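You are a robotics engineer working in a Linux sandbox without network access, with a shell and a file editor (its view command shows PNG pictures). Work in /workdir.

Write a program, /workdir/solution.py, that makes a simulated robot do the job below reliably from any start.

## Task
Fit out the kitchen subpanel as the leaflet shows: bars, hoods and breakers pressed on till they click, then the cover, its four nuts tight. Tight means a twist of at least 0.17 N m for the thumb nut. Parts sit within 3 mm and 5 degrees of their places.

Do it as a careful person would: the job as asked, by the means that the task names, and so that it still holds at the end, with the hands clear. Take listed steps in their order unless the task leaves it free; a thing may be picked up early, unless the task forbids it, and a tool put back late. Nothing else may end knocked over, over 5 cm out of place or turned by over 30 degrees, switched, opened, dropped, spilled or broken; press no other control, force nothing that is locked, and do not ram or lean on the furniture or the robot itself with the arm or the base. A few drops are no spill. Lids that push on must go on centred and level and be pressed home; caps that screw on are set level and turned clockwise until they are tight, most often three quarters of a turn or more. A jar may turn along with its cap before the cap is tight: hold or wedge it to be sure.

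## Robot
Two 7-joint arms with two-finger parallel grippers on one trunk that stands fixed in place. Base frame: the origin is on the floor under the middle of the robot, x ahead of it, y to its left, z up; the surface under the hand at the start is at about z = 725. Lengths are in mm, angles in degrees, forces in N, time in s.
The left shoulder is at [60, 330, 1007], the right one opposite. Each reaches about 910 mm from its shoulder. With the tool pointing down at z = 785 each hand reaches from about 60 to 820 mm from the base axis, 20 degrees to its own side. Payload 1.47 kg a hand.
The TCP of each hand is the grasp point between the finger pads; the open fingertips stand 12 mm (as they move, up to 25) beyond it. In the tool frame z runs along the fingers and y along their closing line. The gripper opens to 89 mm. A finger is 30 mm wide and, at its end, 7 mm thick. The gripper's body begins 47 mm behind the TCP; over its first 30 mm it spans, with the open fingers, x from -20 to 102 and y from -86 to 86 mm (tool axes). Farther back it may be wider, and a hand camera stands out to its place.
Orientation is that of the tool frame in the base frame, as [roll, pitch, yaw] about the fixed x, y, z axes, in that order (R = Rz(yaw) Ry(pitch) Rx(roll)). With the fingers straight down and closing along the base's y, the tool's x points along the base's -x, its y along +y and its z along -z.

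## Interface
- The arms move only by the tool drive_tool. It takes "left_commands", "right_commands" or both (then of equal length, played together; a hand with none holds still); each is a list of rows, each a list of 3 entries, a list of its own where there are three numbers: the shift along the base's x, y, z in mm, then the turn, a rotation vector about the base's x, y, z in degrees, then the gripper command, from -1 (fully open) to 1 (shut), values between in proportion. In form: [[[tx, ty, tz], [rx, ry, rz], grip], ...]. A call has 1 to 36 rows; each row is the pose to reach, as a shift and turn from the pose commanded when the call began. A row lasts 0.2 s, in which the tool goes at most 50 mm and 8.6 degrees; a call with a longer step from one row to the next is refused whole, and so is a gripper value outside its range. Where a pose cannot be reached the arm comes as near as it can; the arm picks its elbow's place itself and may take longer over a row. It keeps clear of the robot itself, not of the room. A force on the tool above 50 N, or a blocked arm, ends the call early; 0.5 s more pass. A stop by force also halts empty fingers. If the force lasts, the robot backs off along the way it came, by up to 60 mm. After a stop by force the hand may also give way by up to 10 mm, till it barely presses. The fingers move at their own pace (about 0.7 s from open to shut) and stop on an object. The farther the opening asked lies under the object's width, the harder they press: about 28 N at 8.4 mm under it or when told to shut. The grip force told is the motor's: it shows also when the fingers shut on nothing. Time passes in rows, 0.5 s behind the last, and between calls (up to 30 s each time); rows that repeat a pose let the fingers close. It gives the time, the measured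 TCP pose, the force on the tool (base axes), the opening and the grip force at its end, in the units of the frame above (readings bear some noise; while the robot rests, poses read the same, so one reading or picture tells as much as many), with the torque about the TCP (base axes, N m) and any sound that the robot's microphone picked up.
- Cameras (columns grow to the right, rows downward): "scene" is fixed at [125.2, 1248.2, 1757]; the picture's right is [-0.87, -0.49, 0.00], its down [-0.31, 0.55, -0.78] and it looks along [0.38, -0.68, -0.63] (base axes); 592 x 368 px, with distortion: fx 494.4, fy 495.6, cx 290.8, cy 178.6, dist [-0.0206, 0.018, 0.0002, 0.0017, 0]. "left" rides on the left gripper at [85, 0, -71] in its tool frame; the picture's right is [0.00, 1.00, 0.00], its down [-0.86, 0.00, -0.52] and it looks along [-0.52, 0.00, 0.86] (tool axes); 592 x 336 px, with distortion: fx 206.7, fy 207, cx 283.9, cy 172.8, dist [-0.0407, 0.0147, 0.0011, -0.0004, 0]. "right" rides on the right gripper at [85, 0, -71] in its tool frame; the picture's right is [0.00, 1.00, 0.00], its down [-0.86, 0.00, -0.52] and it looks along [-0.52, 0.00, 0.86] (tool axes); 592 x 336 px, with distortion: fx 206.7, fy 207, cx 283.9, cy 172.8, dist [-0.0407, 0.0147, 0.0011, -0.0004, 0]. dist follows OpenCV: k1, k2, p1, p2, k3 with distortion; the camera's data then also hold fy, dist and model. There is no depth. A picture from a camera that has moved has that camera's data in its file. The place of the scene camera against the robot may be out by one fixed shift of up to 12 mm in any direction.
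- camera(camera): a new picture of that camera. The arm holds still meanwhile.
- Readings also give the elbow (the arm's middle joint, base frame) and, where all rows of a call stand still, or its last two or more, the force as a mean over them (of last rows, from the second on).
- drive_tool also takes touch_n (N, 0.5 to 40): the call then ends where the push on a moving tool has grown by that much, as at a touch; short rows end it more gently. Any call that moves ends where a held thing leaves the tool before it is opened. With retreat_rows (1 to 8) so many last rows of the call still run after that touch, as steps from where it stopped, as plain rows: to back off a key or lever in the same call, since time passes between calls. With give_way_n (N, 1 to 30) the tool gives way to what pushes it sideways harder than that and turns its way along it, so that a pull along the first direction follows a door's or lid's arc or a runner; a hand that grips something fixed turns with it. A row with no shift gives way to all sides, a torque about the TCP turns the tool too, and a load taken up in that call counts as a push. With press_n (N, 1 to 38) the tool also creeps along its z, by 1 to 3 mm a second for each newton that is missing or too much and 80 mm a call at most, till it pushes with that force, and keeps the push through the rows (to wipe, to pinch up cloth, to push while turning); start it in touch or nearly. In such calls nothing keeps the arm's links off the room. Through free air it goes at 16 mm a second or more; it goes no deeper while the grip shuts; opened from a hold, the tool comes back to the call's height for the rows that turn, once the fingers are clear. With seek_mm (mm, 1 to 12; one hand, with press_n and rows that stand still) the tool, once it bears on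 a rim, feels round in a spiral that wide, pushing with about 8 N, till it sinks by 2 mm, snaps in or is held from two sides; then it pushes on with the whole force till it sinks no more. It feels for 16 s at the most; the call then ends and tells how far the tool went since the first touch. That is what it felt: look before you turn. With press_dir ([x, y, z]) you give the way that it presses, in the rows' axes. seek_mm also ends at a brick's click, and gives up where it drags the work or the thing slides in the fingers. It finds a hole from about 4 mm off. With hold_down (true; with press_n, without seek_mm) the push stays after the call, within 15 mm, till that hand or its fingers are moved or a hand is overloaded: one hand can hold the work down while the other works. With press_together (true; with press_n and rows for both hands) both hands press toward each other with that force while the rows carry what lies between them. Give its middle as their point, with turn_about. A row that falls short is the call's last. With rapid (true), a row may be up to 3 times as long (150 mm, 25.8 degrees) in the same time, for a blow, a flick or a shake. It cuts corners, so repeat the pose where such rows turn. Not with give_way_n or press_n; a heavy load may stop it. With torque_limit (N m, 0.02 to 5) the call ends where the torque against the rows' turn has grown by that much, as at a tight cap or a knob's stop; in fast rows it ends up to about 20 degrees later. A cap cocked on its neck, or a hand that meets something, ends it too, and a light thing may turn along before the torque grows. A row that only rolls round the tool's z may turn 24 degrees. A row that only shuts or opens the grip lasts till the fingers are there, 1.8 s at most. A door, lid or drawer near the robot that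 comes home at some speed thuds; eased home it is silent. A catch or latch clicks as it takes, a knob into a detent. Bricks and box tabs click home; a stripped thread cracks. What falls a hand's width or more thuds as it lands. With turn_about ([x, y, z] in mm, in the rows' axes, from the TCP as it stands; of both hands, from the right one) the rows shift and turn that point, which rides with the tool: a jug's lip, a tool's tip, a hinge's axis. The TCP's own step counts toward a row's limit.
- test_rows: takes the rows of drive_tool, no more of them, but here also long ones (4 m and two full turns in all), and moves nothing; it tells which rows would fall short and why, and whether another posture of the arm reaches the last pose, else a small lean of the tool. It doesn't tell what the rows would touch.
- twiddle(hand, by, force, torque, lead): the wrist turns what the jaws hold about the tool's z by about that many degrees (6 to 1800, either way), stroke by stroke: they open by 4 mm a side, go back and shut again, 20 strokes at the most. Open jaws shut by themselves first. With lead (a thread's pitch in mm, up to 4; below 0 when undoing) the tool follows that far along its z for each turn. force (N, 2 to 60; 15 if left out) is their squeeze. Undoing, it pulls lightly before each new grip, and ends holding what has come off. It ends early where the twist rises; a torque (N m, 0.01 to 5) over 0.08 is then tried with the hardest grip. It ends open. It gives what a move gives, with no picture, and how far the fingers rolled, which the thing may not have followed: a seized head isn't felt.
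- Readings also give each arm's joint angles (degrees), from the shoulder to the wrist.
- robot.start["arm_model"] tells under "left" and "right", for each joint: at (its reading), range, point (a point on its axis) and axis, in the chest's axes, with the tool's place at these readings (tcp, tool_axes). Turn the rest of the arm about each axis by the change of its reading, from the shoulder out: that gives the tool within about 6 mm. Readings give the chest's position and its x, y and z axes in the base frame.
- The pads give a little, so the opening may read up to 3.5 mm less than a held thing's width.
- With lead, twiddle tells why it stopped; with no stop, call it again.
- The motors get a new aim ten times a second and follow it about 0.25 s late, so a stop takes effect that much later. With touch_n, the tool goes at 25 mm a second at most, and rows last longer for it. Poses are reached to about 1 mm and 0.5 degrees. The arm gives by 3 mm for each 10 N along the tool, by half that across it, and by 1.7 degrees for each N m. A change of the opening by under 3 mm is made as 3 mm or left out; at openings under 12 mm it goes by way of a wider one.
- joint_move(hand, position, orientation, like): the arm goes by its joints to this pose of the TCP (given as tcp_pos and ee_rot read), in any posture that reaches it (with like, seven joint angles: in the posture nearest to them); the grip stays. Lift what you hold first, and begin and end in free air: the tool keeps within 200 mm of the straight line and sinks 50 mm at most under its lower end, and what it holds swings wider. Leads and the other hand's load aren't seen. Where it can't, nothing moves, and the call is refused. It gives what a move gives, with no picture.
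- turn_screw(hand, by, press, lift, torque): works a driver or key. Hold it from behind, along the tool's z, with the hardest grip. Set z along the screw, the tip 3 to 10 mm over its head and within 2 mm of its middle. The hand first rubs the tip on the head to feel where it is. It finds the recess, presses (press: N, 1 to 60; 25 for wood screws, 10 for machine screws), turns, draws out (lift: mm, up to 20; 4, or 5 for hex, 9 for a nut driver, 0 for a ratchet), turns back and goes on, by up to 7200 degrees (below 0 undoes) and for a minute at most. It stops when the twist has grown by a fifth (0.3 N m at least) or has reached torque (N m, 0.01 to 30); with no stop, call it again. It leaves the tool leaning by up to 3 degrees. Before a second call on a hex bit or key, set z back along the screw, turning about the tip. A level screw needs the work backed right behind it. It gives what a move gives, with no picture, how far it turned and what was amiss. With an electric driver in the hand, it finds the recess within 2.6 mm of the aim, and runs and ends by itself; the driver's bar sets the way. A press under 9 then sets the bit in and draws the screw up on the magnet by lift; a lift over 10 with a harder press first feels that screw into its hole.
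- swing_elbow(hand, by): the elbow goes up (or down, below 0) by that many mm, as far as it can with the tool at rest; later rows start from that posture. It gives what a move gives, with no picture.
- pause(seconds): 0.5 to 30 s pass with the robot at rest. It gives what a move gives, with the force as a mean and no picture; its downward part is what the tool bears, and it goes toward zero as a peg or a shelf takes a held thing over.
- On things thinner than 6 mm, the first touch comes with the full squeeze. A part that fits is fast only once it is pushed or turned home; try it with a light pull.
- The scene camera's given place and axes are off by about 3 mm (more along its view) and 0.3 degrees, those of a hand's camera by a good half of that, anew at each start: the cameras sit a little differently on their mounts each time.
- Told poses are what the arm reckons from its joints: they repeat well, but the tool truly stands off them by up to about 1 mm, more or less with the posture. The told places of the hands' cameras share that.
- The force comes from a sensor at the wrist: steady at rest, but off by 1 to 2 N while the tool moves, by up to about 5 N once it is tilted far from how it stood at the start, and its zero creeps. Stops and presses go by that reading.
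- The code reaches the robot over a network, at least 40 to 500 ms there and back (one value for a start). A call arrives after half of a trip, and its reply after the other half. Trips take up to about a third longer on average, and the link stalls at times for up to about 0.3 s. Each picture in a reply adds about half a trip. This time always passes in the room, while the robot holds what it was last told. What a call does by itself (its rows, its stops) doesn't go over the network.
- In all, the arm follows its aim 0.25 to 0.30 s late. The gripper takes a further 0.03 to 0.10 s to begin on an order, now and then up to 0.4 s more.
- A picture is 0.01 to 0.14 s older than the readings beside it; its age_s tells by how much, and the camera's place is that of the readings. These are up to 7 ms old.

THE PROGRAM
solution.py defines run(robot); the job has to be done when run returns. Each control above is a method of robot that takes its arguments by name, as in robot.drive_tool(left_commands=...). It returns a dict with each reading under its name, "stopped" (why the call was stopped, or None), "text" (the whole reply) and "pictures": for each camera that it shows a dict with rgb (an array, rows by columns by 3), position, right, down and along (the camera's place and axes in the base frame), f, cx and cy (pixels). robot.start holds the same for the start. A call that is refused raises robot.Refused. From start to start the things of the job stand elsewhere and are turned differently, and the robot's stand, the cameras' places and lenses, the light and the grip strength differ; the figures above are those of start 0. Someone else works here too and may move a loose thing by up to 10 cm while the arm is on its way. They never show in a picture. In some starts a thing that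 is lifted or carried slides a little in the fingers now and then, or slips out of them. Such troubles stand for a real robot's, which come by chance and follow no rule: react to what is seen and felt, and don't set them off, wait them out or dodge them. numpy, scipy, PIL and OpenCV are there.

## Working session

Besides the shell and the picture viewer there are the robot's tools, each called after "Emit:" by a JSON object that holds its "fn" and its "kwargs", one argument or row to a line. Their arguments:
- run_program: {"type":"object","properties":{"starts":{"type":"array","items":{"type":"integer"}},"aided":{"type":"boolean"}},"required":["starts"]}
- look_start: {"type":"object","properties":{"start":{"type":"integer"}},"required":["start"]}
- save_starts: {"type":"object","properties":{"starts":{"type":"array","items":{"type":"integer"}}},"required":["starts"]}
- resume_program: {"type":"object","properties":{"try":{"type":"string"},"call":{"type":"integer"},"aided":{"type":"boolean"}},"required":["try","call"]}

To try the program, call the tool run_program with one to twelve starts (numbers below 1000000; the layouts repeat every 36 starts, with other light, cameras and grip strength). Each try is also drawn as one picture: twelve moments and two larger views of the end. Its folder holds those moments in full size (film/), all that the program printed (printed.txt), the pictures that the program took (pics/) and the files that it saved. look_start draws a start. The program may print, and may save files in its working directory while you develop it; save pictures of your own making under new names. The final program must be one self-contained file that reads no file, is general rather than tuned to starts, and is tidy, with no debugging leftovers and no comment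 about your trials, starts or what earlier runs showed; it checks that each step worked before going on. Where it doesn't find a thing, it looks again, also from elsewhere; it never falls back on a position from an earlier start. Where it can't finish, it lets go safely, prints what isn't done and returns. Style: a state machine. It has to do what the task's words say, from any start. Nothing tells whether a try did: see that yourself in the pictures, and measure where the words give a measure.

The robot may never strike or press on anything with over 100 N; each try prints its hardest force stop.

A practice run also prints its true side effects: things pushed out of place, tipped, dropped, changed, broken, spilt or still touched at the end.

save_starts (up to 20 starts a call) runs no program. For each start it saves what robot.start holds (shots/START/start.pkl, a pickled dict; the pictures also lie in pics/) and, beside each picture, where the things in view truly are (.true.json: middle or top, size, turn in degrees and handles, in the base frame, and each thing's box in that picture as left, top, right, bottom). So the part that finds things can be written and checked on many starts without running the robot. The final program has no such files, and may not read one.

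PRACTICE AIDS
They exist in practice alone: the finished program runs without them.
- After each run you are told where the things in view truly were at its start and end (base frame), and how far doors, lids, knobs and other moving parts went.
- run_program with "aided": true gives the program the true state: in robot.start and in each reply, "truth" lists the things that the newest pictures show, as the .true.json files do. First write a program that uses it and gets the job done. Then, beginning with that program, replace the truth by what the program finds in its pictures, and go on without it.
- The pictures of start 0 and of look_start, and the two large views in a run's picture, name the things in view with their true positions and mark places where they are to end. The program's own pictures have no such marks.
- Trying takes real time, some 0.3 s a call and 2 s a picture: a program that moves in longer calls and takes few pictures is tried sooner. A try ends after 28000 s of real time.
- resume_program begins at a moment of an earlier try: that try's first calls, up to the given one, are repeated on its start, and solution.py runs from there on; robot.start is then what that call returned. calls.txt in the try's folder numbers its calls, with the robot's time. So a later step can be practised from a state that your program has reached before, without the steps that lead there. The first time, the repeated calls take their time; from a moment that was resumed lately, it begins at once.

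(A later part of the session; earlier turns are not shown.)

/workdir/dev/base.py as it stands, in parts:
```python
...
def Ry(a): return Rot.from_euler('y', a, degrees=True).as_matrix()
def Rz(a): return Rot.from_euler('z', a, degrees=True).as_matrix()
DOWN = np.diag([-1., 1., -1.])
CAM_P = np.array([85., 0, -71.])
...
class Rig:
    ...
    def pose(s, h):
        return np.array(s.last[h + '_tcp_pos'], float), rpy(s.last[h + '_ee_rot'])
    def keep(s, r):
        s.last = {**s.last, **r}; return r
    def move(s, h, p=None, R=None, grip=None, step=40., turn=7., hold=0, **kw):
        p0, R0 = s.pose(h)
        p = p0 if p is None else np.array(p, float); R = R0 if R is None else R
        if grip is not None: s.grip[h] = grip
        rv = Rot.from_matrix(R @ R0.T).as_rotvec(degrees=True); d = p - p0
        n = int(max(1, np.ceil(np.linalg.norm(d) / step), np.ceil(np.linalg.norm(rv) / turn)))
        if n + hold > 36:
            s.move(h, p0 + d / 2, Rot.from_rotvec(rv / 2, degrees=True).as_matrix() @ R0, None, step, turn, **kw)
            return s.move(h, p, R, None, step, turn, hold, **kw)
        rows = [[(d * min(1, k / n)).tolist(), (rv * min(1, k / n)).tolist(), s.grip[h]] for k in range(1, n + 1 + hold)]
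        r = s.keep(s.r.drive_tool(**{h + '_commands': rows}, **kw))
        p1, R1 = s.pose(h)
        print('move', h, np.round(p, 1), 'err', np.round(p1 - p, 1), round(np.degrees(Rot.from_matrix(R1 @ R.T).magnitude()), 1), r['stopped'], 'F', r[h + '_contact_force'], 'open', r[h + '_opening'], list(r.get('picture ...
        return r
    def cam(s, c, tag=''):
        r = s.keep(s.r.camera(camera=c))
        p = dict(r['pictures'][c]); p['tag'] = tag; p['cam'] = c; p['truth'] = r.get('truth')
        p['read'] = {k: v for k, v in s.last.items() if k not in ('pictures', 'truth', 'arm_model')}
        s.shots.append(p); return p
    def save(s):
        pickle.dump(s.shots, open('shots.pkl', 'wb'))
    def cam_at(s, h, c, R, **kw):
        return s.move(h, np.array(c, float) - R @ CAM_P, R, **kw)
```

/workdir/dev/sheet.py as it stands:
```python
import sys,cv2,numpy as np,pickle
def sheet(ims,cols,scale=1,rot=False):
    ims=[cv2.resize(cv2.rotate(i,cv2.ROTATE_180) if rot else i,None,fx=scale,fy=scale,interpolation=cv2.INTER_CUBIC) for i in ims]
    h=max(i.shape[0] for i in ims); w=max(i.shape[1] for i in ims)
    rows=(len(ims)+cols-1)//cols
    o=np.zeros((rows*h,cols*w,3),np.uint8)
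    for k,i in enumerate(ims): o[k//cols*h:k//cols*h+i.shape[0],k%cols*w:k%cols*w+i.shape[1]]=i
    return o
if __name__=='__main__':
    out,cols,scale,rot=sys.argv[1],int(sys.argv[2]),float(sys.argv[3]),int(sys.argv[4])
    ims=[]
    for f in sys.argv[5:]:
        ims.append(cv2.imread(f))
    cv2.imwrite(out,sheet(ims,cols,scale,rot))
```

```bash
cd /workdir; cat > dev/ik.py <<'EOF'

class Kin:
    """Closed-form kinematics of one arm, taken from the arm model; joint 7 spans the redundancy."""
    def __init__(s, m, chest):
        at = np.array(m['at']); P = np.array(m['point']) + chest; A = np.array(m['axis'])
        A = A / np.linalg.norm(A, axis=1)[:, None]
        R = np.eye(3); t = np.zeros(3); P0 = []; A0 = []
        for i in range(7):
            p = R @ P[i] + t; a = R @ A[i]; P0.append(p); A0.append(a)
            Q = Rot.from_rotvec(-a * at[i], degrees=True).as_matrix()
            R = Q @ R; t = Q @ (t - p) + p
        tcp = R @ (np.array(m['tcp']) + chest) + t
        s.lim = np.array(m['range'], float)
        s.sign = np.sign(np.array(A0).sum(1))
        flat = np.array([1., 0., 1.])
        s.S = P0[0]; s.up = (P0[3] - P0[0]) * flat; s.fore = (P0[4] - P0[3]) * flat; s.hand = (tcp - P0[4]) * flat
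    def fk(s, q):
        q = np.radians(np.asarray(q, float) * s.sign)
        R3 = rz(q[..., 0]) @ ry(q[..., 1]) @ rz(q[..., 2]); R4 = R3 @ ry(q[..., 3])
        R6 = R4 @ rz(q[..., 4]) @ ry(q[..., 5])
        E = s.S + R3 @ s.up; W = E + R4 @ s.fore
        return W + R6 @ s.hand, R6 @ rz(q[..., 6] + np.pi), E, W
    def ik(s, p, R, q7=np.arange(-171., 172., 3.)):
        q7 = np.radians(q7)
        R6 = R @ rz(-q7 - np.pi)
        v = p - R6 @ s.hand - s.S; d = np.linalg.norm(v, axis=-1)
        l1, l2 = np.linalg.norm(s.up), np.linalg.norm(s.fore)
        c = (d * d - l1 * l1 - l2 * l2) / (2 * l1 * l2)
        ok = np.abs(c) < 1
        q7, R6, v, d, c = q7[ok], R6[ok], v[ok], d[ok], c[ok]
        q4 = np.arccos(c) + np.arctan2(s.up[0], s.up[2]) - np.arctan2(s.fore[0], s.fore[2])
        w3 = (s.up + ry(q4) @ s.fore) / d[:, None]; a3 = ry(q4)[..., 2]; v = v / d[:, None]
        cb = (w3 * a3).sum(-1)
        vx, vz = (v * R6[..., 0]).sum(-1), (v * R6[..., 2]).sum(-1)
        k = cb / np.maximum(np.hypot(vx, vz), 1e-9); ok = np.abs(k) < 1
        q7, R6, v, q4, w3, a3, vx, vz, k = (x[ok] for x in (q7, R6, v, q4, w3, a3, vx, vz, k))
        def frame(a, b):
            n = np.cross(a, b); n /= np.linalg.norm(n, axis=-1, keepdims=True)
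            return np.stack([a, n, np.cross(a, n)], -1)
        out = []
        for sg in (1, -1):
            q6 = -(np.arctan2(vx, vz) + sg * np.arccos(k))
            a5 = np.cos(q6)[:, None] * R6[..., 2] - np.sin(q6)[:, None] * R6[..., 0]
            R3 = frame(v, a5) @ frame(w3, a3).swapaxes(-1, -2)
            M = (R3 @ ry(q4)).swapaxes(-1, -2) @ R6
            q5 = np.arctan2(-M[:, 0, 1], M[:, 1, 1])
            for f in (1, -1):
                q2 = f * np.arccos(np.clip(R3[:, 2, 2], -1, 1))
                q1 = np.arctan2(f * R3[:, 1, 2], f * R3[:, 0, 2]); q3 = np.arctan2(f * R3[:, 2, 1], -f * R3[:, 2, 0])
                out.append(np.stack([q1, q2, q3, q4, q5, (q6 + np.pi) % (2 * np.pi) - np.pi, q7], -1))
        q = np.degrees(np.concatenate(out)) * s.sign
        return q[((q > s.lim[:, 0] + 3) & (q < s.lim[:, 1] - 3)).all(1)]
    def cost(s, q):
        E = s.fk(q)[2]
        margin = np.minimum(q - s.lim[:, 0], s.lim[:, 1] - q)
        return (np.maximum(0, 35 - margin) ** 2).sum(-1) / 300 + (np.maximum(0, 50 - q[..., 3]) / 12) ** 2 + (q[..., 4] / 60) ** 2 + (np.maximum(0, 1120 - E[..., 2]) / 50) ** 2
def rz(a):
    c, n, o = np.cos(a), np.sin(a), np.zeros(np.shape(a))
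    return np.stack([c, -n, o, n, c, o, o, o, o + 1], -1).reshape(np.shape(a) + (3, 3))
def ry(a):
    c, n, o = np.cos(a), np.sin(a), np.zeros(np.shape(a))
    return np.stack([c, o, n, o, o + 1, o, -n, o, c], -1).reshape(np.shape(a) + (3, 3))

class Rig2(Rig):
    def __init__(s, robot):
        Rig.__init__(s, robot)
        m = robot.start.get('arm_model')
        s.kin = {h: Kin(m[h], np.array(robot.start['chest position'])) for h in ('left', 'right')}
    def jmove(s, h, p, R):
        k = s.kin[h]; q = k.ik(np.array(p, float), R)
        if not len(q): print('no ik', h, p); return None
        q0 = np.array(s.last[h + '_joint angles'])
        c = k.cost(q) + (((q - q0) / 150) ** 2).sum(1); q = q[np.argmin(c)]
        try:
            r = s.keep(s.r.joint_move(hand=h, position=[float(x) for x in p], orientation=Rot.from_matrix(R).as_euler('xyz', degrees=True).tolist(), like=q.tolist()))
        except s.r.Refused as e:
            print('refused', e); return None
        p1, R1 = s.pose(h)
        print('jmove', h, np.round(p, 1), 'err', np.round(p1 - p, 1), round(np.degrees(Rot.from_matrix(R1 @ R.T).magnitude()), 1), r['stopped'], 'asked', np.round(q), 'got', r[h + '_joint angles'], r['t'])
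        return r
    def jcam(s, h, c, R):
        return s.jmove(h, np.array(c, float) - R @ CAM_P, R)
def tool(yaw, tilt=0.):
    """camera side at azimuth yaw (deg); tilt>0 makes the camera look more straight down"""
    return Rz(yaw + 180) @ Ry(tilt) @ DOWN
def look_R(eye, target, yaw):
    """tool orientation whose camera axis runs from eye to target, camera side toward azimuth yaw"""
    a = np.array(target, float) - eye; a /= np.linalg.norm(a)
    r = Rz(yaw + 180) @ np.array([0, 1., 0]); r = r - a * (r @ a); r /= np.linalg.norm(r)
    C = np.stack([r, np.cross(a, r), a], 1)
    T = np.array([[0, 1., 0], [-0.8560, 0, -0.5170], [-0.5170, 0, 0.8560]]).T
    return Rot.from_matrix(C @ T.T).as_matrix()
EOF
cat dev/base.py dev/ik.py > /tmp/t.py; cat >> /tmp/t.py <<'EOF'
np.set_printoptions(precision=1,suppress=True,linewidth=150)
d=pickle.load(open('shots/7/start.pkl','rb'))
for h in ('left','right'):
    k=Kin(d['arm_model'][h],np.array(d['chest position']))
    print(k.S,k.up,k.fore,k.hand,k.sign)
    p,R,E,W=k.fk(d[h+'_joint angles']); print(p,d[h+'_tcp_pos'],E,d[h+'_elbow'])
    t=time.time(); q=k.ik(p,R); print(time.time()-t,len(q))
    pp,RR,_,_=k.fk(q); print(np.abs(pp-p).max(),np.abs(RR-R).max())
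    print(q[np.argsort(k.cost(q))[:3]])
k=Kin(d['arm_model']['left'],np.array(d['chest position']))
for yaw in (0,45,90,135,180):
  for x in (700,740,760,780,790):
    q=k.ik(np.array([x,330,785.]),tool(yaw))
    print(yaw,x,len(q), q[np.argmin(k.cost(q))] if len(q) else '')
EOF
python3 /tmp/t.py
```

```text
[  60.   330.2 1006.9] [ 52.6   0.  293. ] [-77.5  -0.  342.5] [-76.    0.  246.7] [-1.  1. -1.  1. -1.  1. -1.]
[ 486.9  366.2 1038.9] [487.2, 365.8, 1038.7] [  94.9  199.7 1272.1] [94.9, 199.1, 1271.9]
0.0033926963806152344 118
3.410605131648481e-13 9.784924606681678e-16
[[  86.3   41.2 -113.6  112.9   37.1   87.3  144. ]
 [ -93.7  -41.2   66.4  112.9   37.1   87.3  144. ]
 [ -96.8  -45.7   66.1  112.4   40.9   90.2  141. ]]
[  60.  -329.8 1006.9] [ 52.4  -0.  293. ] [-77.5   0.  342.5] [-76.   -0.  246.7] [1. 1. 1. 1. 1. 1. 1.]
[ 460.6  -42.8 1044.5] [460.3, -43.0, 1044.4] [ 114.6 -293.7 1297.3] [114.1, -294.2, 1296.8]
0.002366304397583008 87
2.2737367544323206e-12 4.6875480927410784e-15
[[ -23.3    5.1   61.4  101.2   -4.6   76.4 -141. ]
 [ -34.8    8.6   75.1  101.1   -8.5   76.8 -138. ]
 [ -38.9   12.4   81.4  100.9  -12.5   77.4 -135. ]]
0 700 53 [ 0.  45.  -0.  82.2  0.  52.8 -0. ]
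0 740 41 [ 0.  54.3 -0.  65.6  0.  60.1 -0. ]
0 760 47 [ 0.  60.4 -0.  54.5  0.  65.1 -0. ]
0 780 25 [ 0.  70.5 -0.1 36.1  0.1 73.4 -0. ]
0 790 0 
45 700 53 [ 0.  45.  -0.  82.2  0.  52.8 45. ]
45 740 41 [ 0.  54.3 -0.  65.6  0.  60.1 45. ]
45 760 47 [ 0.  60.4 -0.  54.5  0.  65.1 45. ]
45 780 25 [ 0.  70.5 -0.1 36.1  0.1 73.4 45. ]
45 790 0 
90 700 53 [ 0.  45.  -0.  82.2  0.  52.8 90. ]
90 740 41 [ 0.  54.3 -0.  65.6  0.  60.1 90. ]
90 760 47 [ 0.  60.4 -0.  54.5  0.  65.1 90. ]
90 780 25 [ 0.  70.5 -0.1 36.1  0.1 73.4 90. ]
90 790 0 
135 700 53 [  0.   45.   -0.   82.2   0.   52.8 135. ]
135 740 41 [  0.   54.3  -0.   65.6   0.   60.1 135. ]
135 760 47 [  0.   60.4  -0.   54.5   0.   65.1 135. ]
135 780 25 [  0.   70.5  -0.1  36.1   0.1  73.4 135. ]
135 790 0 
180 700 46 [ -37.3   63.1   58.8   78.7  -55.    68.6 -153. ]
180 740 34 [ -23.8   63.    43.7   63.6  -41.6   68.  -162. ]
180 760 40 [ -19.    67.5   42.    52.5  -40.6   71.8 -165. ]
180 780 16 [ -10.3   74.2   34.8   34.4  -34.3   77.2 -171. ]
180 790 0 
```

```bash
cd /workdir; cat > dev/e2.py <<'EOF'
def run(robot):
    g = Rig2(robot)
    e = [t for t in robot.start['truth'] if 'encl' in t['name']][0]
    ex, ey, _ = e['centre']
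    g.jmove('right', [400, -300, 1000], tool(90))
    g.jmove('left', [ex - 50, ey, 950], tool(90))
    for (dx, dy, yaw, tilt, z) in [(0, 150, 90, 0, 900), (0, 70, 90, 0, 900), (-50, 100, 90, 10, 915), (50, 100, 90, 10, 915), (0, -10, 90, 10, 915), (0, -100, 90, 15, 920),
                                   (-90, 60, 160, 0, 900), (-90, -60, 160, 0, 900), (-20, 110, 150, 10, 915),
                                   (70, 60, 0, 0, 900), (70, -60, 0, 0, 900), (20, 0, 0, 25, 940),
                                   (0, -150, -90, 0, 900), (0, -50, -90, 0, 900), (0, 60, -90, 10, 915), (0, 0, -90, 25, 1000)]:
        if g.jcam('left', [ex + dx, ey + dy, z + 40], tool(yaw, tilt)) is None: continue
        g.cam_at('left', [ex + dx, ey + dy, z], tool(yaw, tilt))
        g.cam('left', 'encl')
        g.cam_at('left', [ex + dx, ey + dy, z + 40], tool(yaw, tilt))
    # the left gripper seen by the right camera
    g.jmove('left', [500, 150, 900], tool(90))
    eye = np.array([500, -80, 990.])
    g.jcam('right', eye, look_R(eye, [500, 150, 900], -90))
    for gr in (-1, 0, 1):
        g.move('left', grip=gr, hold=4); g.cam('right', 'grip')
    g.jmove('left', [500, 150, 900], tool(0))
    for gr in (1, -1):
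        g.move('left', grip=gr, hold=4); g.cam('right', 'grip')
    print(robot.test_rows(left_commands=[[[500, 0, 0], [0, 0, 0], 0]]))
    print(g.last.keys())
    g.save()
EOF
cat dev/base.py dev/ik.py dev/e2.py > solution.py
```

```text
(no output)
```

Emit:
{"fn": "run_program", "kwargs": {
  "starts": [32],
  "aided": true
}}

```text
start 32: the program ran to its end; ended at 93 s after 80 calls; force stops 0; side effects: none; picture: runs/005_start32/film.png
truly, at the start (base frame, mm): subpanel enclosure middle [655.0, 310.0, 764.0], turned -90.0 degrees; panel cover middle [616.0, 672.0, 739.0], turned -151.0 degrees; neutral bar middle [460.0, 233.0, 734.0], turned 1.0 degrees; ground bar middle [479.0, 459.0, 734.0], turned -3.0 degrees; lug hood middle [493.0, 414.0, 734.0], turned -98.0 degrees; lug hood middle [422.0, 183.0, 734.0], turned -29.0 degrees; double breaker middle [706.0, -144.0, 750.0], turned 163.0 degrees; ground fault breaker middle [484.0, -150.0, 737.0], turned 167.0 degrees; single breaker middle [777.0, 41.0, 737.0], turned -125.0 degrees; single breaker middle [459.0, 82.0, 758.0], turned 178.0 degrees; ground fault breaker middle [667.0, 72.0, 737.0], turned -87.0 degrees; single breaker middle [549.0, -3.0, 737.0], turned -107.0 degrees; single breaker middle [441.0, -27.0, 737.0], turned -29.0 degrees; thumb nut middle [503.0, 327.0, 733.0], turned 30.0 degrees; thumb nut middle [416.0, 407.0, 733.0], turned -75.0 degrees; thumb nut middle [450.0, 322.0, 733.0], turned -40.0 degrees
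truly, at the end (base frame, mm): subpanel enclosure middle [655.0, 310.0, 764.0], turned -90.0 degrees; panel cover middle [616.0, 672.0, 739.0], turned -151.0 degrees; neutral bar middle [460.0, 233.0, 734.0], turned 1.0 degrees; ground bar middle [479.0, 459.0, 734.0], turned -3.0 degrees; lug hood middle [493.0, 414.0, 734.0], turned -98.0 degrees; lug hood middle [422.0, 183.0, 734.0], turned -29.0 degrees; double breaker middle [706.0, -144.0, 750.0], turned 163.0 degrees; ground fault breaker middle [484.0, -150.0, 737.0], turned 167.0 degrees; single breaker middle [777.0, 41.0, 737.0], turned -125.0 degrees; single breaker middle [459.0, 82.0, 758.0], turned 178.0 degrees; ground fault breaker middle [667.0, 72.0, 737.0], turned -87.0 degrees; single breaker middle [549.0, -3.0, 737.0], turned -107.0 degrees; single breaker middle [441.0, -27.0, 737.0], turned -29.0 degrees; thumb nut middle [503.0, 327.0, 733.0], turned 30.0 degrees; thumb nut middle [416.0, 407.0, 733.0], turned -75.0 degrees; thumb nut middle [450.0, 322.0, 733.0], turned -40.0 degrees
, {'name': 'neutral bar', 'centre': [460.0, 233.0, 734.0], 'size': [100.0, 18.0, 22.0], 'yaw': 1.0, 'tilt': 90, 'foot_top_z': [725.0, 743.0]}, {'name': 'ground bar', 'centre': [479.0, 459.0, 734.0], 'size': [72.0, 18.0, 22.0], 'yaw': -3.0, 'tilt': 90, 'foot_top_z': [725.0, 743.0]}, {'name': 'lug hood', 'centre': [493.0, 414.0, 734.0], 'size': [23.0, 23.0, 19.0], 'yaw': -98.0, 'tilt': 0, 'foot_top_z': [725.0, 744.0]}, {'name': 'lug hood', 'centre': [422.0, 183.0, 734.0], 'size': [23.0, 23.0, 19.0], 'yaw': -29.0, 'tilt': 0, 'foot_top_z': [725.0, 744.0]}, {'name': 'double breaker', 'centre': [706.0, -144.0, 750.0], 'size': [50.0, 76.0, 67.0], 'yaw': 163.0, 'tilt': 90, 'foot_top_z': [725.0, 775.0]}, {'name': 'single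 breaker', 'centre': [777.0, 41.0, 737.0], 'size': [25.0, 76.0, 67.0], 'yaw': -125.0, 'tilt': 90, 'foot_top_z': [725.0, 750.0]}, {'name': 'single breaker', 'centre': [459.0, 82.0, 758.0], 'size': [25.0, 76.0, 67.0], 'yaw': 178.0, 'tilt': 0, 'foot_top_z': [725.0, 792.0]}, {'name': 'ground fault breaker', 'centre': [667.0, 72.0, 737.0], 'size': [25.0, 76.0, 67.0], 'yaw': -87.0, 'tilt': 90, 'foot_top_z': [725.0, 750.0]}, {'name': 'single breaker', 'centre': [549.0, -3.0, 737.0], 'size': [25.0, 76.0, 67.0], 'yaw': -107.0, 'tilt': 90, 'foot_top_z': [725.0, 750.0]}, {'name': 'single breaker', 'centre': [441.0, -27.0, 737.0], 'size': [25.0, 76.0, 67.0], 'yaw': -29.0, 'tilt': 90, 'foot_top_z': [725.0, 750.0]}, {'name': 'thumb nut', 'centre': [503.0, 327.0, 733.0], 'size': [25.0, 25.0, 16.0], 'yaw': 30.0, 'tilt': 0, 'foot_top_z': [725.0, 741.0]}, {'name': 'thumb nut', 'centre': [416.0, 407.0, 733.0], 'size': [25.0, 25.0, 16.0], 'yaw': -75.0, 'tilt': 0, 'foot_top_z': [725.0, 741.0]}, {'name': 'thumb nut', 'centre': [450.0, 322.0, 733.0], 'size': [25.0, 25.0, 16.0], 'yaw': -40.0, 'tilt': 0, 'foot_top_z': [725.0, 741.0]}, {'name': 'thumb nut', 'centre': [523.0, 101.0, 733.0], 'size': [25.0, 25.0, 16.0], 'yaw': -120.0, 'tilt': 0, 'foot_top_z': [725.0, 741.0]}], 'pictures': {}}
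dict_keys(['stopped', 'text', 't', 'left_tcp_pos', 'left_ee_rot', 'left_contact_force', 'left_ft_torque', 'left_opening', 'left_finger_force', 'left_joint angles', 'left_elbow', 'right_tcp_pos', 'right_ee_rot', 'right_contact_force', 'right_ft_torque', 'right_opening', 'right_finger_force', 'right_joint angles', 'right_elbow', 'chest position', 'chest axes', 'truth', 'pictures', 'arm_model', "left joints allow a turn about the tool's z of", 'taken', 'left_mean force', 'right_mean force'])
```

```bash
cd /workdir; cut -c1-230 runs/005_start32/printed.txt | grep -v '^move' | head -30; python3 dev/sheet.py v/a.png 3 1.1 0 $(ls runs/005_start32/pics/*_left.png | tail -n +2 | head -12)
```

```text
jmove right [ 400 -300 1000] err [0.1 0.5 0. ] 0.2 None asked [ -0. -26.   5. 137.   2.  70. -87.] got [0.9, -26.3, 3.5, 136.6, 1.8, 69.7, -86.6] 2.6
jmove left [605. 310. 950.] err [ 0.6 -0.4  0.1] 0.4 None asked [-26.  17.  32. 100. -10.  65.  99.] got [-23.9, 17.2, 29.6, 100.4, -9.5, 64.8, 98.4] 4.6
jmove left [655. 375. 869.] err [-0.3  0.3 -0.3] 0.5 None asked [-14.  30.  12.  93.  -7.  58.  90.] got [-13.2, 30.3, 10.7, 92.5, -6.1, 58.1, 89.3] 5.8
jmove left [655. 295. 869.] err [ 0.1  1.5 -0.7] 0.2 None asked [-2. 30.  7. 93. -4. 57. 96.] got [-1.7, 29.7, 6.1, 93.3, -3.9, 57.2, 95.7] 10.3
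jmove left [605.  338.6 870.3] err [0.4 0.4 0.7] 0.3 None asked [ 15.  21. -14. 107.  -6.  53.  96.] got [14.6, 21.0, -13.4, 107.1, -6.3, 53.0, 96.0] 15.0
jmove left [705.  338.6 870.3] err [0.1 0.5 0.3] 0.4 None asked [ 10.  41. -11.  76.  -3.  64.  93.] got [11.1, 40.8, -12.3, 76.1, -2.5, 64.2, 92.9] 18.7
jmove left [655.  228.6 870.3] err [-0.3  0.1  0.6] 0.3 None asked [ 26.  34. -17.  88.  -0.  61. 102.] got [26.3, 33.4, -17.1, 88.6, -0.5, 61.0, 101.9] 22.1
jmove left [655.  146.3 869.4] err [ 0.3  0.4 -0.1] 0.2 None asked [ 35.  41. -18.  77.  -2.  69. 111.] got [33.5, 40.8, -16.7, 76.7, -3.5, 69.0, 111.4] 25.3
jmove left [644.9 340.9 869. ] err [ 0.6 -0.6 -0.3] 0.1 None asked [ 31.  33. -39.  96.  24.  59. 144.] got [30.2, 33.4, -38.4, 95.5, 23.3, 59.4, 144.4] 29.8
jmove left [644.9 220.9 869. ] err [0.5 0.3 0. ] 0.1 None asked [ 53.  44. -57.  91.  40.  67. 147.] got [52.1, 43.3, -55.5, 91.4, 38.4, 66.0, 147.7] 33.8
jmove left [696.8 384.3 870.3] err [-0.7 -0.1 -0.5] 0.1 None asked [ 14.  51. -30.  62.  17.  80. 138.] got [13.6, 50.6, -29.5, 62.2, 16.6, 80.0, 138.1] 38.5
jmove left [640. 370. 869.] err [-0.3 -0.3  0.2] 0.2 None asked [-6. 27.  3. 98. -1. 56. -3.] got [-4.2, 26.6, 0.3, 97.9, -0.1, 55.4, -3.8] 45.6
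jmove left [640. 250. 869.] err [ 0.1 -1.   0.4] 0.1 None asked [ 5. 28.  3. 96. -2. 56.  9.] got [3.4, 27.7, 5.3, 96.2, -2.9, 56.3, 9.7] 49.0
jmove left [628.  310.  879.7] err [-0.4 -0.2  0.3] 0.3 None asked [  6.  12.  -4. 127.  -1.  15.   3.] got [5.0, 12.4, -2.9, 127.1, -1.6, 15.8, 3.5] 53.1
jmove left [655. 245. 869.] err [-0.1 -0.2  0.3] 0.2 None asked [ -0.  31.  10.  92.  -6.  58. -78.] got [-1.6, 31.2, 12.2, 91.4, -7.4, 58.4, -77.3] 57.7
jmove left [655. 345. 869.] err [0.6 0.5 0.4] 0.1 None asked [ -5.  29.   4.  94.  -2.  57. -90.] got [-5.3, 29.6, 4.7, 93.2, -2.7, 57.4, -89.7] 60.9
jmove left [655.  441.4 870.3] err [ 0.3 -0.6  0.3] 0.1 None asked [ -23.   34.   11.   87.    4.   62. -105.] got [-22.8, 33.6, 11.6, 87.2, 3.7, 62.0, -104.8] 64.1
jmove left [655.  357.  939.7] err [0.1 0.1 0.6] 0.4 None asked [-38.  34.  36.  85.   6.  70. -99.] got [-37.7, 33.3, 35.2, 84.8, 6.4, 69.9, -98.9] 67.4
jmove left [500 150 900] err [-0.4  0.1 -0.2] 0.1 None asked [-19.   7.  43. 122.  -6.  53. 117.] got [-18.4, 7.3, 41.7, 121.9, -6.0, 52.8, 116.8] 74.7
jmove right [500.   30.7 985.4] err [-0.3 -0.8  0.5] 0.2 None asked [-11.   9.  43. 115.  38.  44.  96.] got [-6.3, 8.1, 38.0, 115.4, 39.6, 44.6, 95.0] 79.9
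jmove left [500 150 900] err [-0.1 -0.6 -0.1] 0.1 None asked [-19.   7.  43. 122.  -6.  53.  27.] got [-23.0, 8.0, 46.7, 121.8, -7.3, 53.0, 27.7] 88.6
{'stopped': None, 'text': 'left hand would fall short: row 1 (row 1: the arm is stretched; short by 254.0 mm and 0.0 degrees; no clear posture reaches the last pose from here)', 'left hand would fall short': 'row 1 (row 1: the arm
dict_keys(['stopped', 'text', 't', 'left_tcp_pos', 'left_ee_rot', 'left_contact_force', 'left_ft_torque', 'left_opening', 'left_finger_force', 'left_joint angles', 'left_elbow', 'right_tcp_pos', 'right_ee_rot', 'right_contact_forc
```

View /workdir/v/a.png

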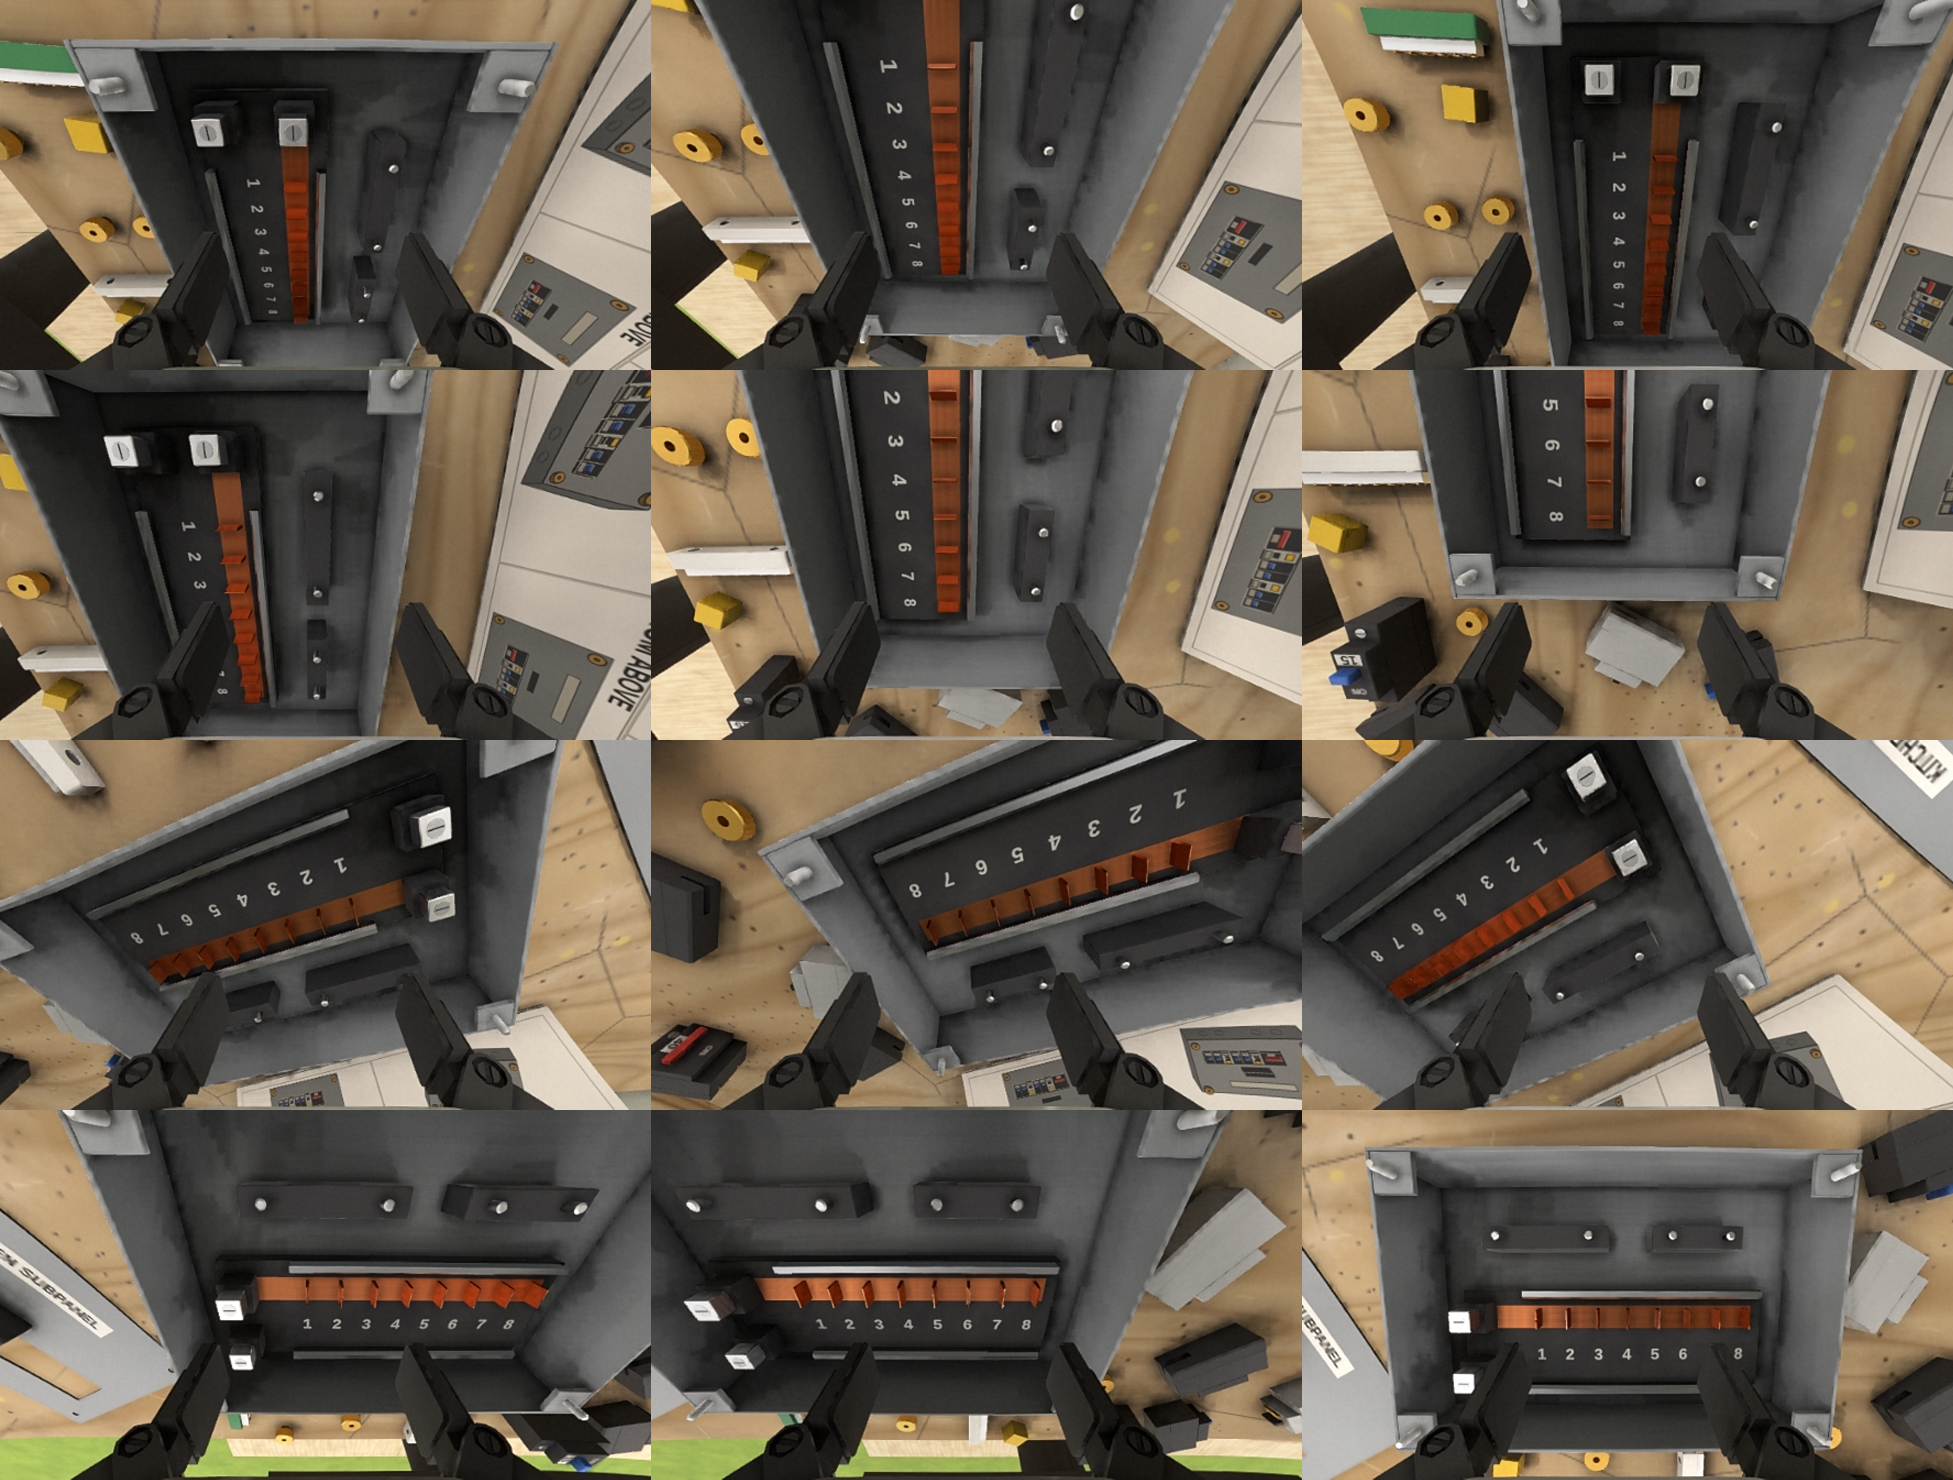

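```bash
cd /workdir; python3 dev/sheet.py v/a.png 2 1.5 1 $(ls runs/005_start32/pics/*_right.png | tail -n +2)
```

```text
(no output)
```

View /workdir/v/a.png

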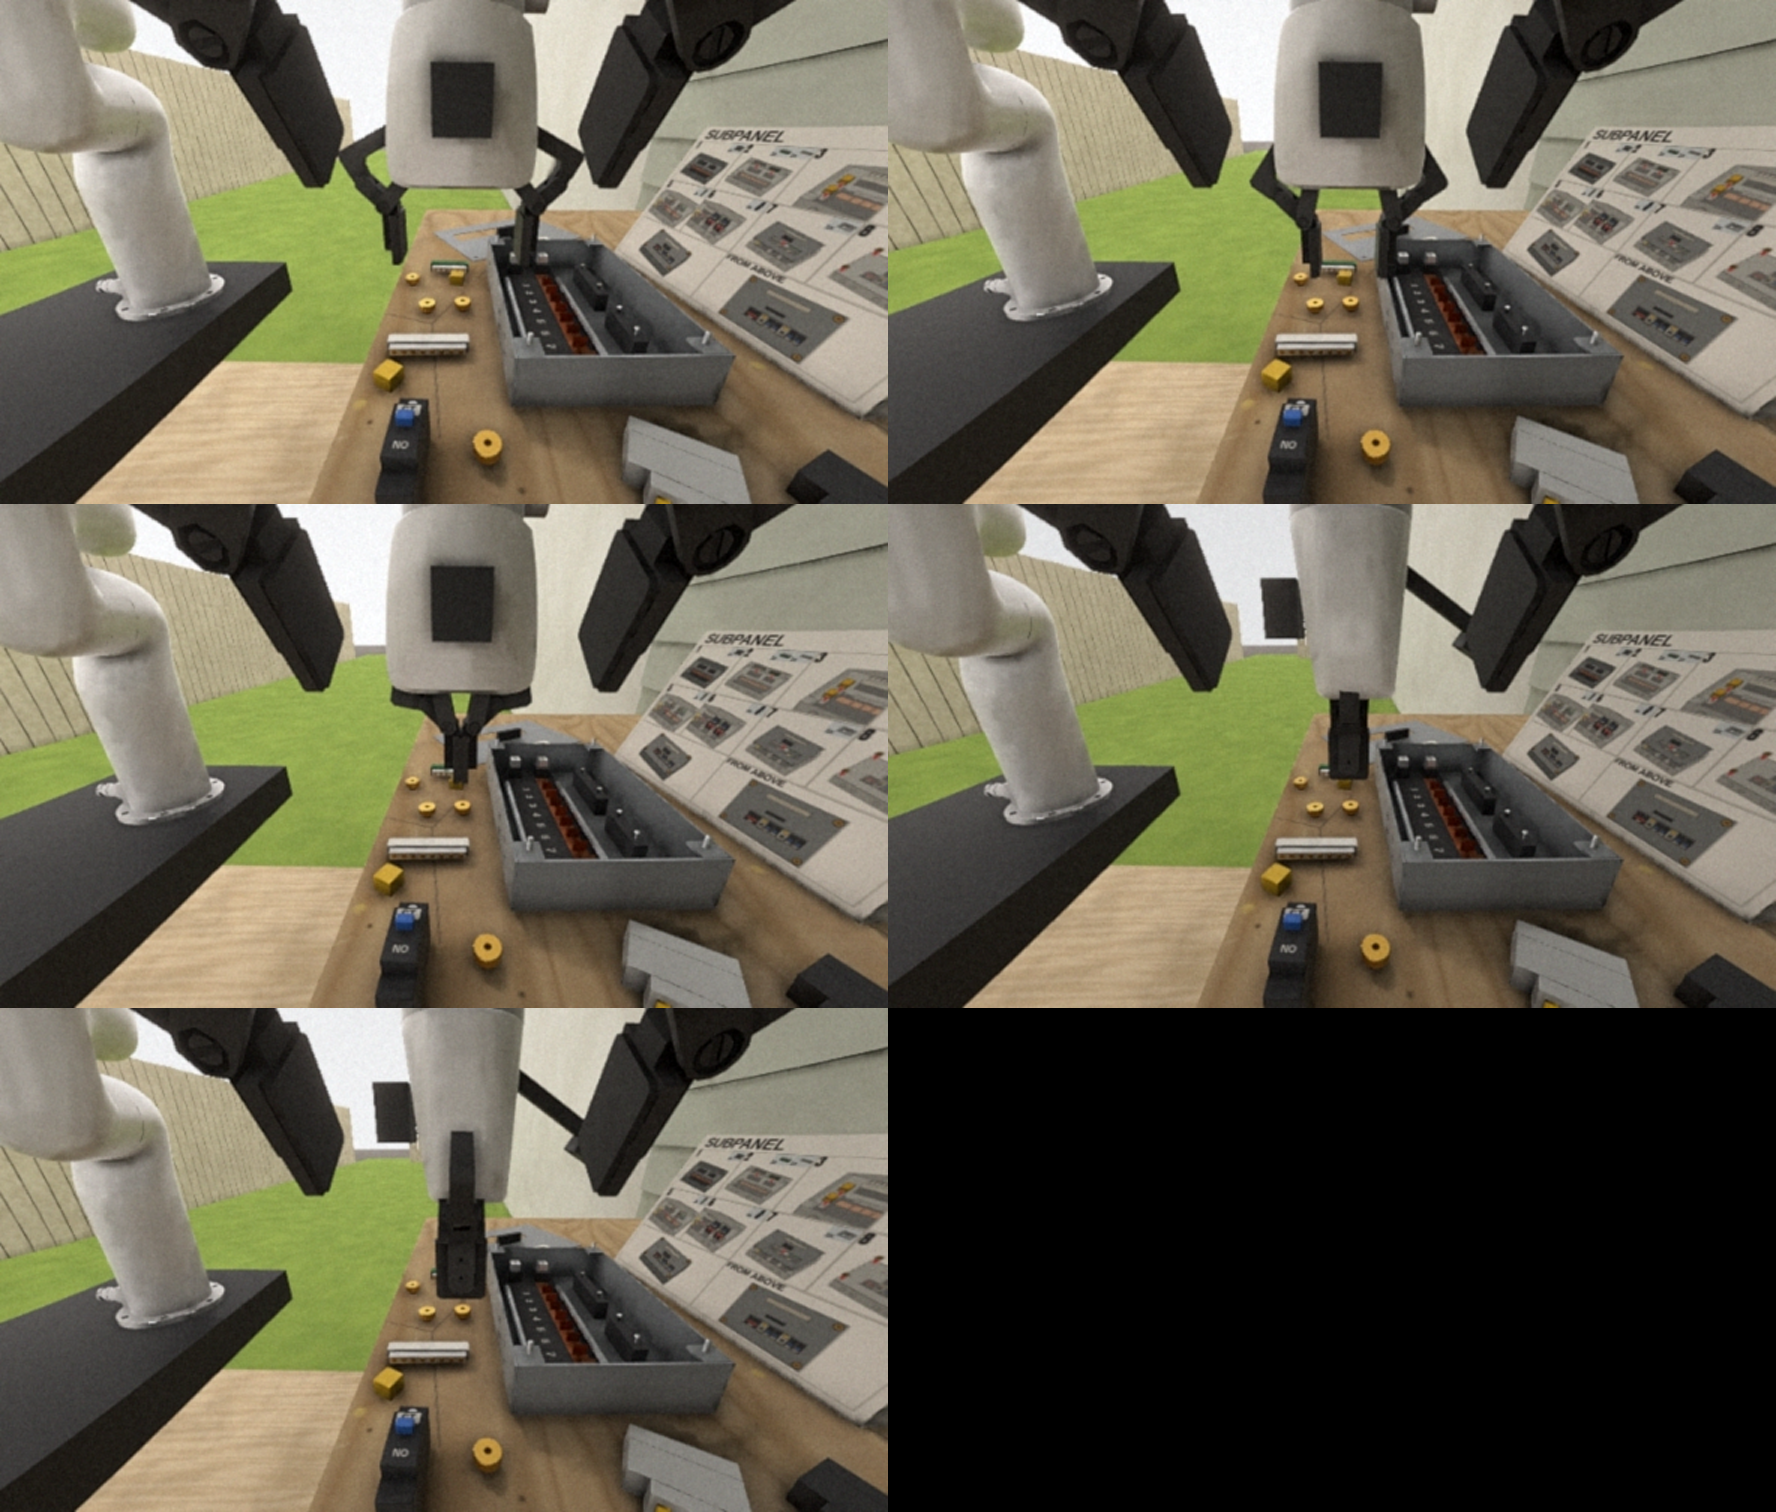

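```bash
cd /workdir; grep '^move' runs/005_start32/printed.txt | tail -5 | cut -c1-140; cat > dev/geo.py <<'EOF'
import numpy as np, cv2, pickle
from scipy.spatial.transform import Rotation as Rot
np.set_printoptions(precision=2,suppress=True,linewidth=160)
class Cam:
    def __init__(s,p):
        s.p=np.array(p['position'],float)
        s.R=Rot.from_matrix(np.array([p['right'],p['down'],p['along']],float).T).as_matrix()
        s.K=np.array([[p['f'],0,p['cx']],[0,p['fy'],p['cy']],[0,0,1.]]); s.d=np.array(p['dist'],float); s.rgb=p['rgb']
    def proj(s,X):
        c=(np.asarray(X,float)-s.p)@s.R; x=c[...,0]/c[...,2]; y=c[...,1]/c[...,2]; r2=x*x+y*y
        k1,k2,p1,p2,k3=s.d; f=1+k1*r2+k2*r2*r2
        return np.stack([s.K[0,0]*(x*f+2*p1*x*y+p2*(r2+2*x*x))+s.K[0,2], s.K[1,1]*(y*f+p1*(r2+2*y*y)+2*p2*x*y)+s.K[1,2]],-1)
    def ray(s,uv):
        n=cv2.undistortPoints(np.array(uv,float).reshape(-1,1,2),s.K,s.d).reshape(-1,2)
        d=np.c_[n,np.ones(len(n))]@s.R.T
        return d/np.linalg.norm(d,axis=1)[:,None]
    def onz(s,uv,z):
        d=s.ray(uv); return s.p+d*((z-s.p[2])/d[:,2])[:,None]
def tri(obs):
    A=np.zeros((3,3));b=np.zeros(3)
    for c,uv in obs:
        d=c.ray(uv)[0]; M=np.eye(3)-np.outer(d,d); A+=M; b+=M@c.p
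    X=np.linalg.solve(A,b)
    return X,[round(float(np.linalg.norm(c.proj(X)-uv)),1) for c,uv in obs]
def ortho(c,T,z,xr,yr,res):
    xs=np.arange(xr[0],xr[1],res); ys=np.arange(yr[1],yr[0],-res)
    X,Y=np.meshgrid(xs,ys); P=np.stack([X,Y,np.full_like(X,z)],-1)@T[:3,:3].T+T[:3,3]
    uv=c.proj(P).astype(np.float32)
    return cv2.remap(c.rgb,uv[...,0],uv[...,1],cv2.INTER_CUBIC)
def TT(p,yaw):
    T=np.eye(4); T[:3,:3]=Rot.from_euler('z',yaw,degrees=True).as_matrix(); T[:3,3]=p; return T
EOF
cat > /tmp/a.py <<'EOF'
import sys; sys.path.insert(0,'dev')
from geo import *
S=pickle.load(open('runs/005_start32/shots.pkl','rb')); C=[Cam(p) for p in S]
T=TT([655,310,725],-90)
def t(name,*pts):
    obs=[]
    for x,y in pts:
        k=int(y//370)*3+int(x//651); obs.append((C[k],np.array([(x%651+.5)/1.1-.5,(y%370+.5)/1.1-.5])))
    X,e=tri(obs); print(name,(X-T[:3,3])@T[:3,:3],e)
t('pin1',(260,1204),(692,1204),(1495,1236),(393,168),(318,496))
t('pin2',(388,1204),(822,1205),(1588,1235),(377,247),(318,593))
t('pin3',(500,1206),(936,1203),(1672,1235),(1707,404),(1044,532))
t('pin4',(580,1208),(1017,1205),(1731,1235),(1700,481),(1036,591))
t('lugA',(229,1309),(701,1308),(1459,1321),(293,132),(1685,79))
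t('lugB',(241,1361),(739,1359),(1463,1383),(207,132),(1600,79))
t('d1',(307,1324),(822,1324),(1542,1354),(254,183),(1620,156))
t('d8',(508,1324),(1026,1324),(1738,1354),(1556,517),(910,602))
t('stud--',(96,87),(1400,1443))
t('stud-+',(527,88),(1372,1166))
t('stud++',(1856,1165),(1773,582))
t('rail1 l',(291,1270),(775,1270),(1523,1294),(977,43))
t('rail1 r',(1057,1271),(1761,1295),(1628,535))
t('rail0 l',(295,1356),(815,1355),(829,43),(1580,141))
t('rail0 r',(513,1356),(1037,1356),(1514,535))
t('corner-+',(557,44),(1366,1149))
t('corner--',(66,41),(1396,1449))
t('corner++',(1862,1150),(1781,600))
t('post1 -+',(241,1184),(1484,1224),(333,471))
t('post1 ++',(412,1185),(858,1184),(1609,1224))
t('post2 ++',(599,1188),(1041,1185),(1743,1226))
t('post2 -+',(915,1185),(1652,1225))
EOF
python3 /tmp/a.py
```

```text
move left [499.8 150.2 899.9] err [-0.1  0.   0. ] 0.0 None F [0.1, 0.1, 0.0] open 88.8 [] q [-18.4, 7.3, 41.7, 121.9, -6.0, 52.8, 116.7]
move left [499.7 150.2 899.9] err [0. 0. 0.] 0.0 None F [0.1, 0.2, 0.0] open 44.4 [] q [-18.4, 7.3, 41.7, 121.9, -6.0, 52.8, 116.7]
move left [499.7 150.2 899.9] err [0. 0. 0.] 0.0 None F [0.1, 0.1, 0.1] open 0.0 [] q [-18.4, 7.3, 41.7, 121.9, -6.0, 52.8, 116.7]
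move left [499.9 149.4 899.9] err [0.2 0.1 0. ] 0.1 None F [0.2, 0.4, -0.3] open 0.0 [] q [-23.0, 8.0, 46.6, 121.8, -7.3, 53.0, 27.8]
move left [500.1 149.5 899.9] err [0. 0. 0.] 0.0 None F [0.2, 0.3, -0.2] open 88.8 [] q [-23.0, 8.0, 46.6, 121.8, -7.3, 53.0, 27.8]
pin1 [-87.8   51.37  44.42] [1.9, 0.9, 1.9, 0.7, 2.1]
pin2 [-18.63  51.25  43.5 ] [2.1, 1.9, 1.3, 1.0, 1.7]
pin3 [44.95 51.47 41.29] [2.6, 1.9, 1.7, 3.1, 2.3]
pin4 [89.   50.94 42.68] [3.0, 2.3, 1.1, 2.9, 1.6]
lugA [-113.75  -11.29   51.93] [1.4, 1.2, 0.9, 0.8, 1.6]
lugB [-113.99  -58.72   51.76] [0.9, 1.4, 1.4, 0.1, 1.5]
d1 [-63.54 -47.32  19.9 ] [1.9, 1.6, 0.8, 1.7, 0.8]
d8 [114.49 -49.59  16.11] [1.7, 1.5, 1.5, 3.1, 1.8]
stud-- [-140.48  -87.34   78.63] [1.4, 0.9]
stud-+ [-139.87   84.98   79.2 ] [3.2, 2.5]
stud++ [145.76  86.91  76.  ] [2.2, 1.8]
rail1 l [-74.56   6.07  28.55] [1.5, 0.9, 0.3, 1.7]
rail1 r [126.44   5.28  26.  ] [2.2, 2.1, 4.1]
rail0 l [-75.04 -76.17  27.81] [1.4, 1.4, 1.4, 1.3]
rail0 r [127.65 -81.04  23.51] [1.3, 1.4, 3.1]
corner-+ [-155.25  100.86   66.42] [2.9, 2.0]
corner-- [-156.48 -101.69   66.37] [1.4, 0.7]
corner++ [162.08 102.65  64.05] [4.4, 3.2]
post1 -+ [-100.85   61.02   34.57] [2.1, 0.1, 1.8]
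post1 ++ [-2.83 60.17 28.67] [1.3, 1.7, 1.7]
post2 ++ [102.33  59.31  33.29] [0.4, 0.2, 0.1]
post2 -+ [30.96 59.61 30.78] [1.3, 0.9]
```

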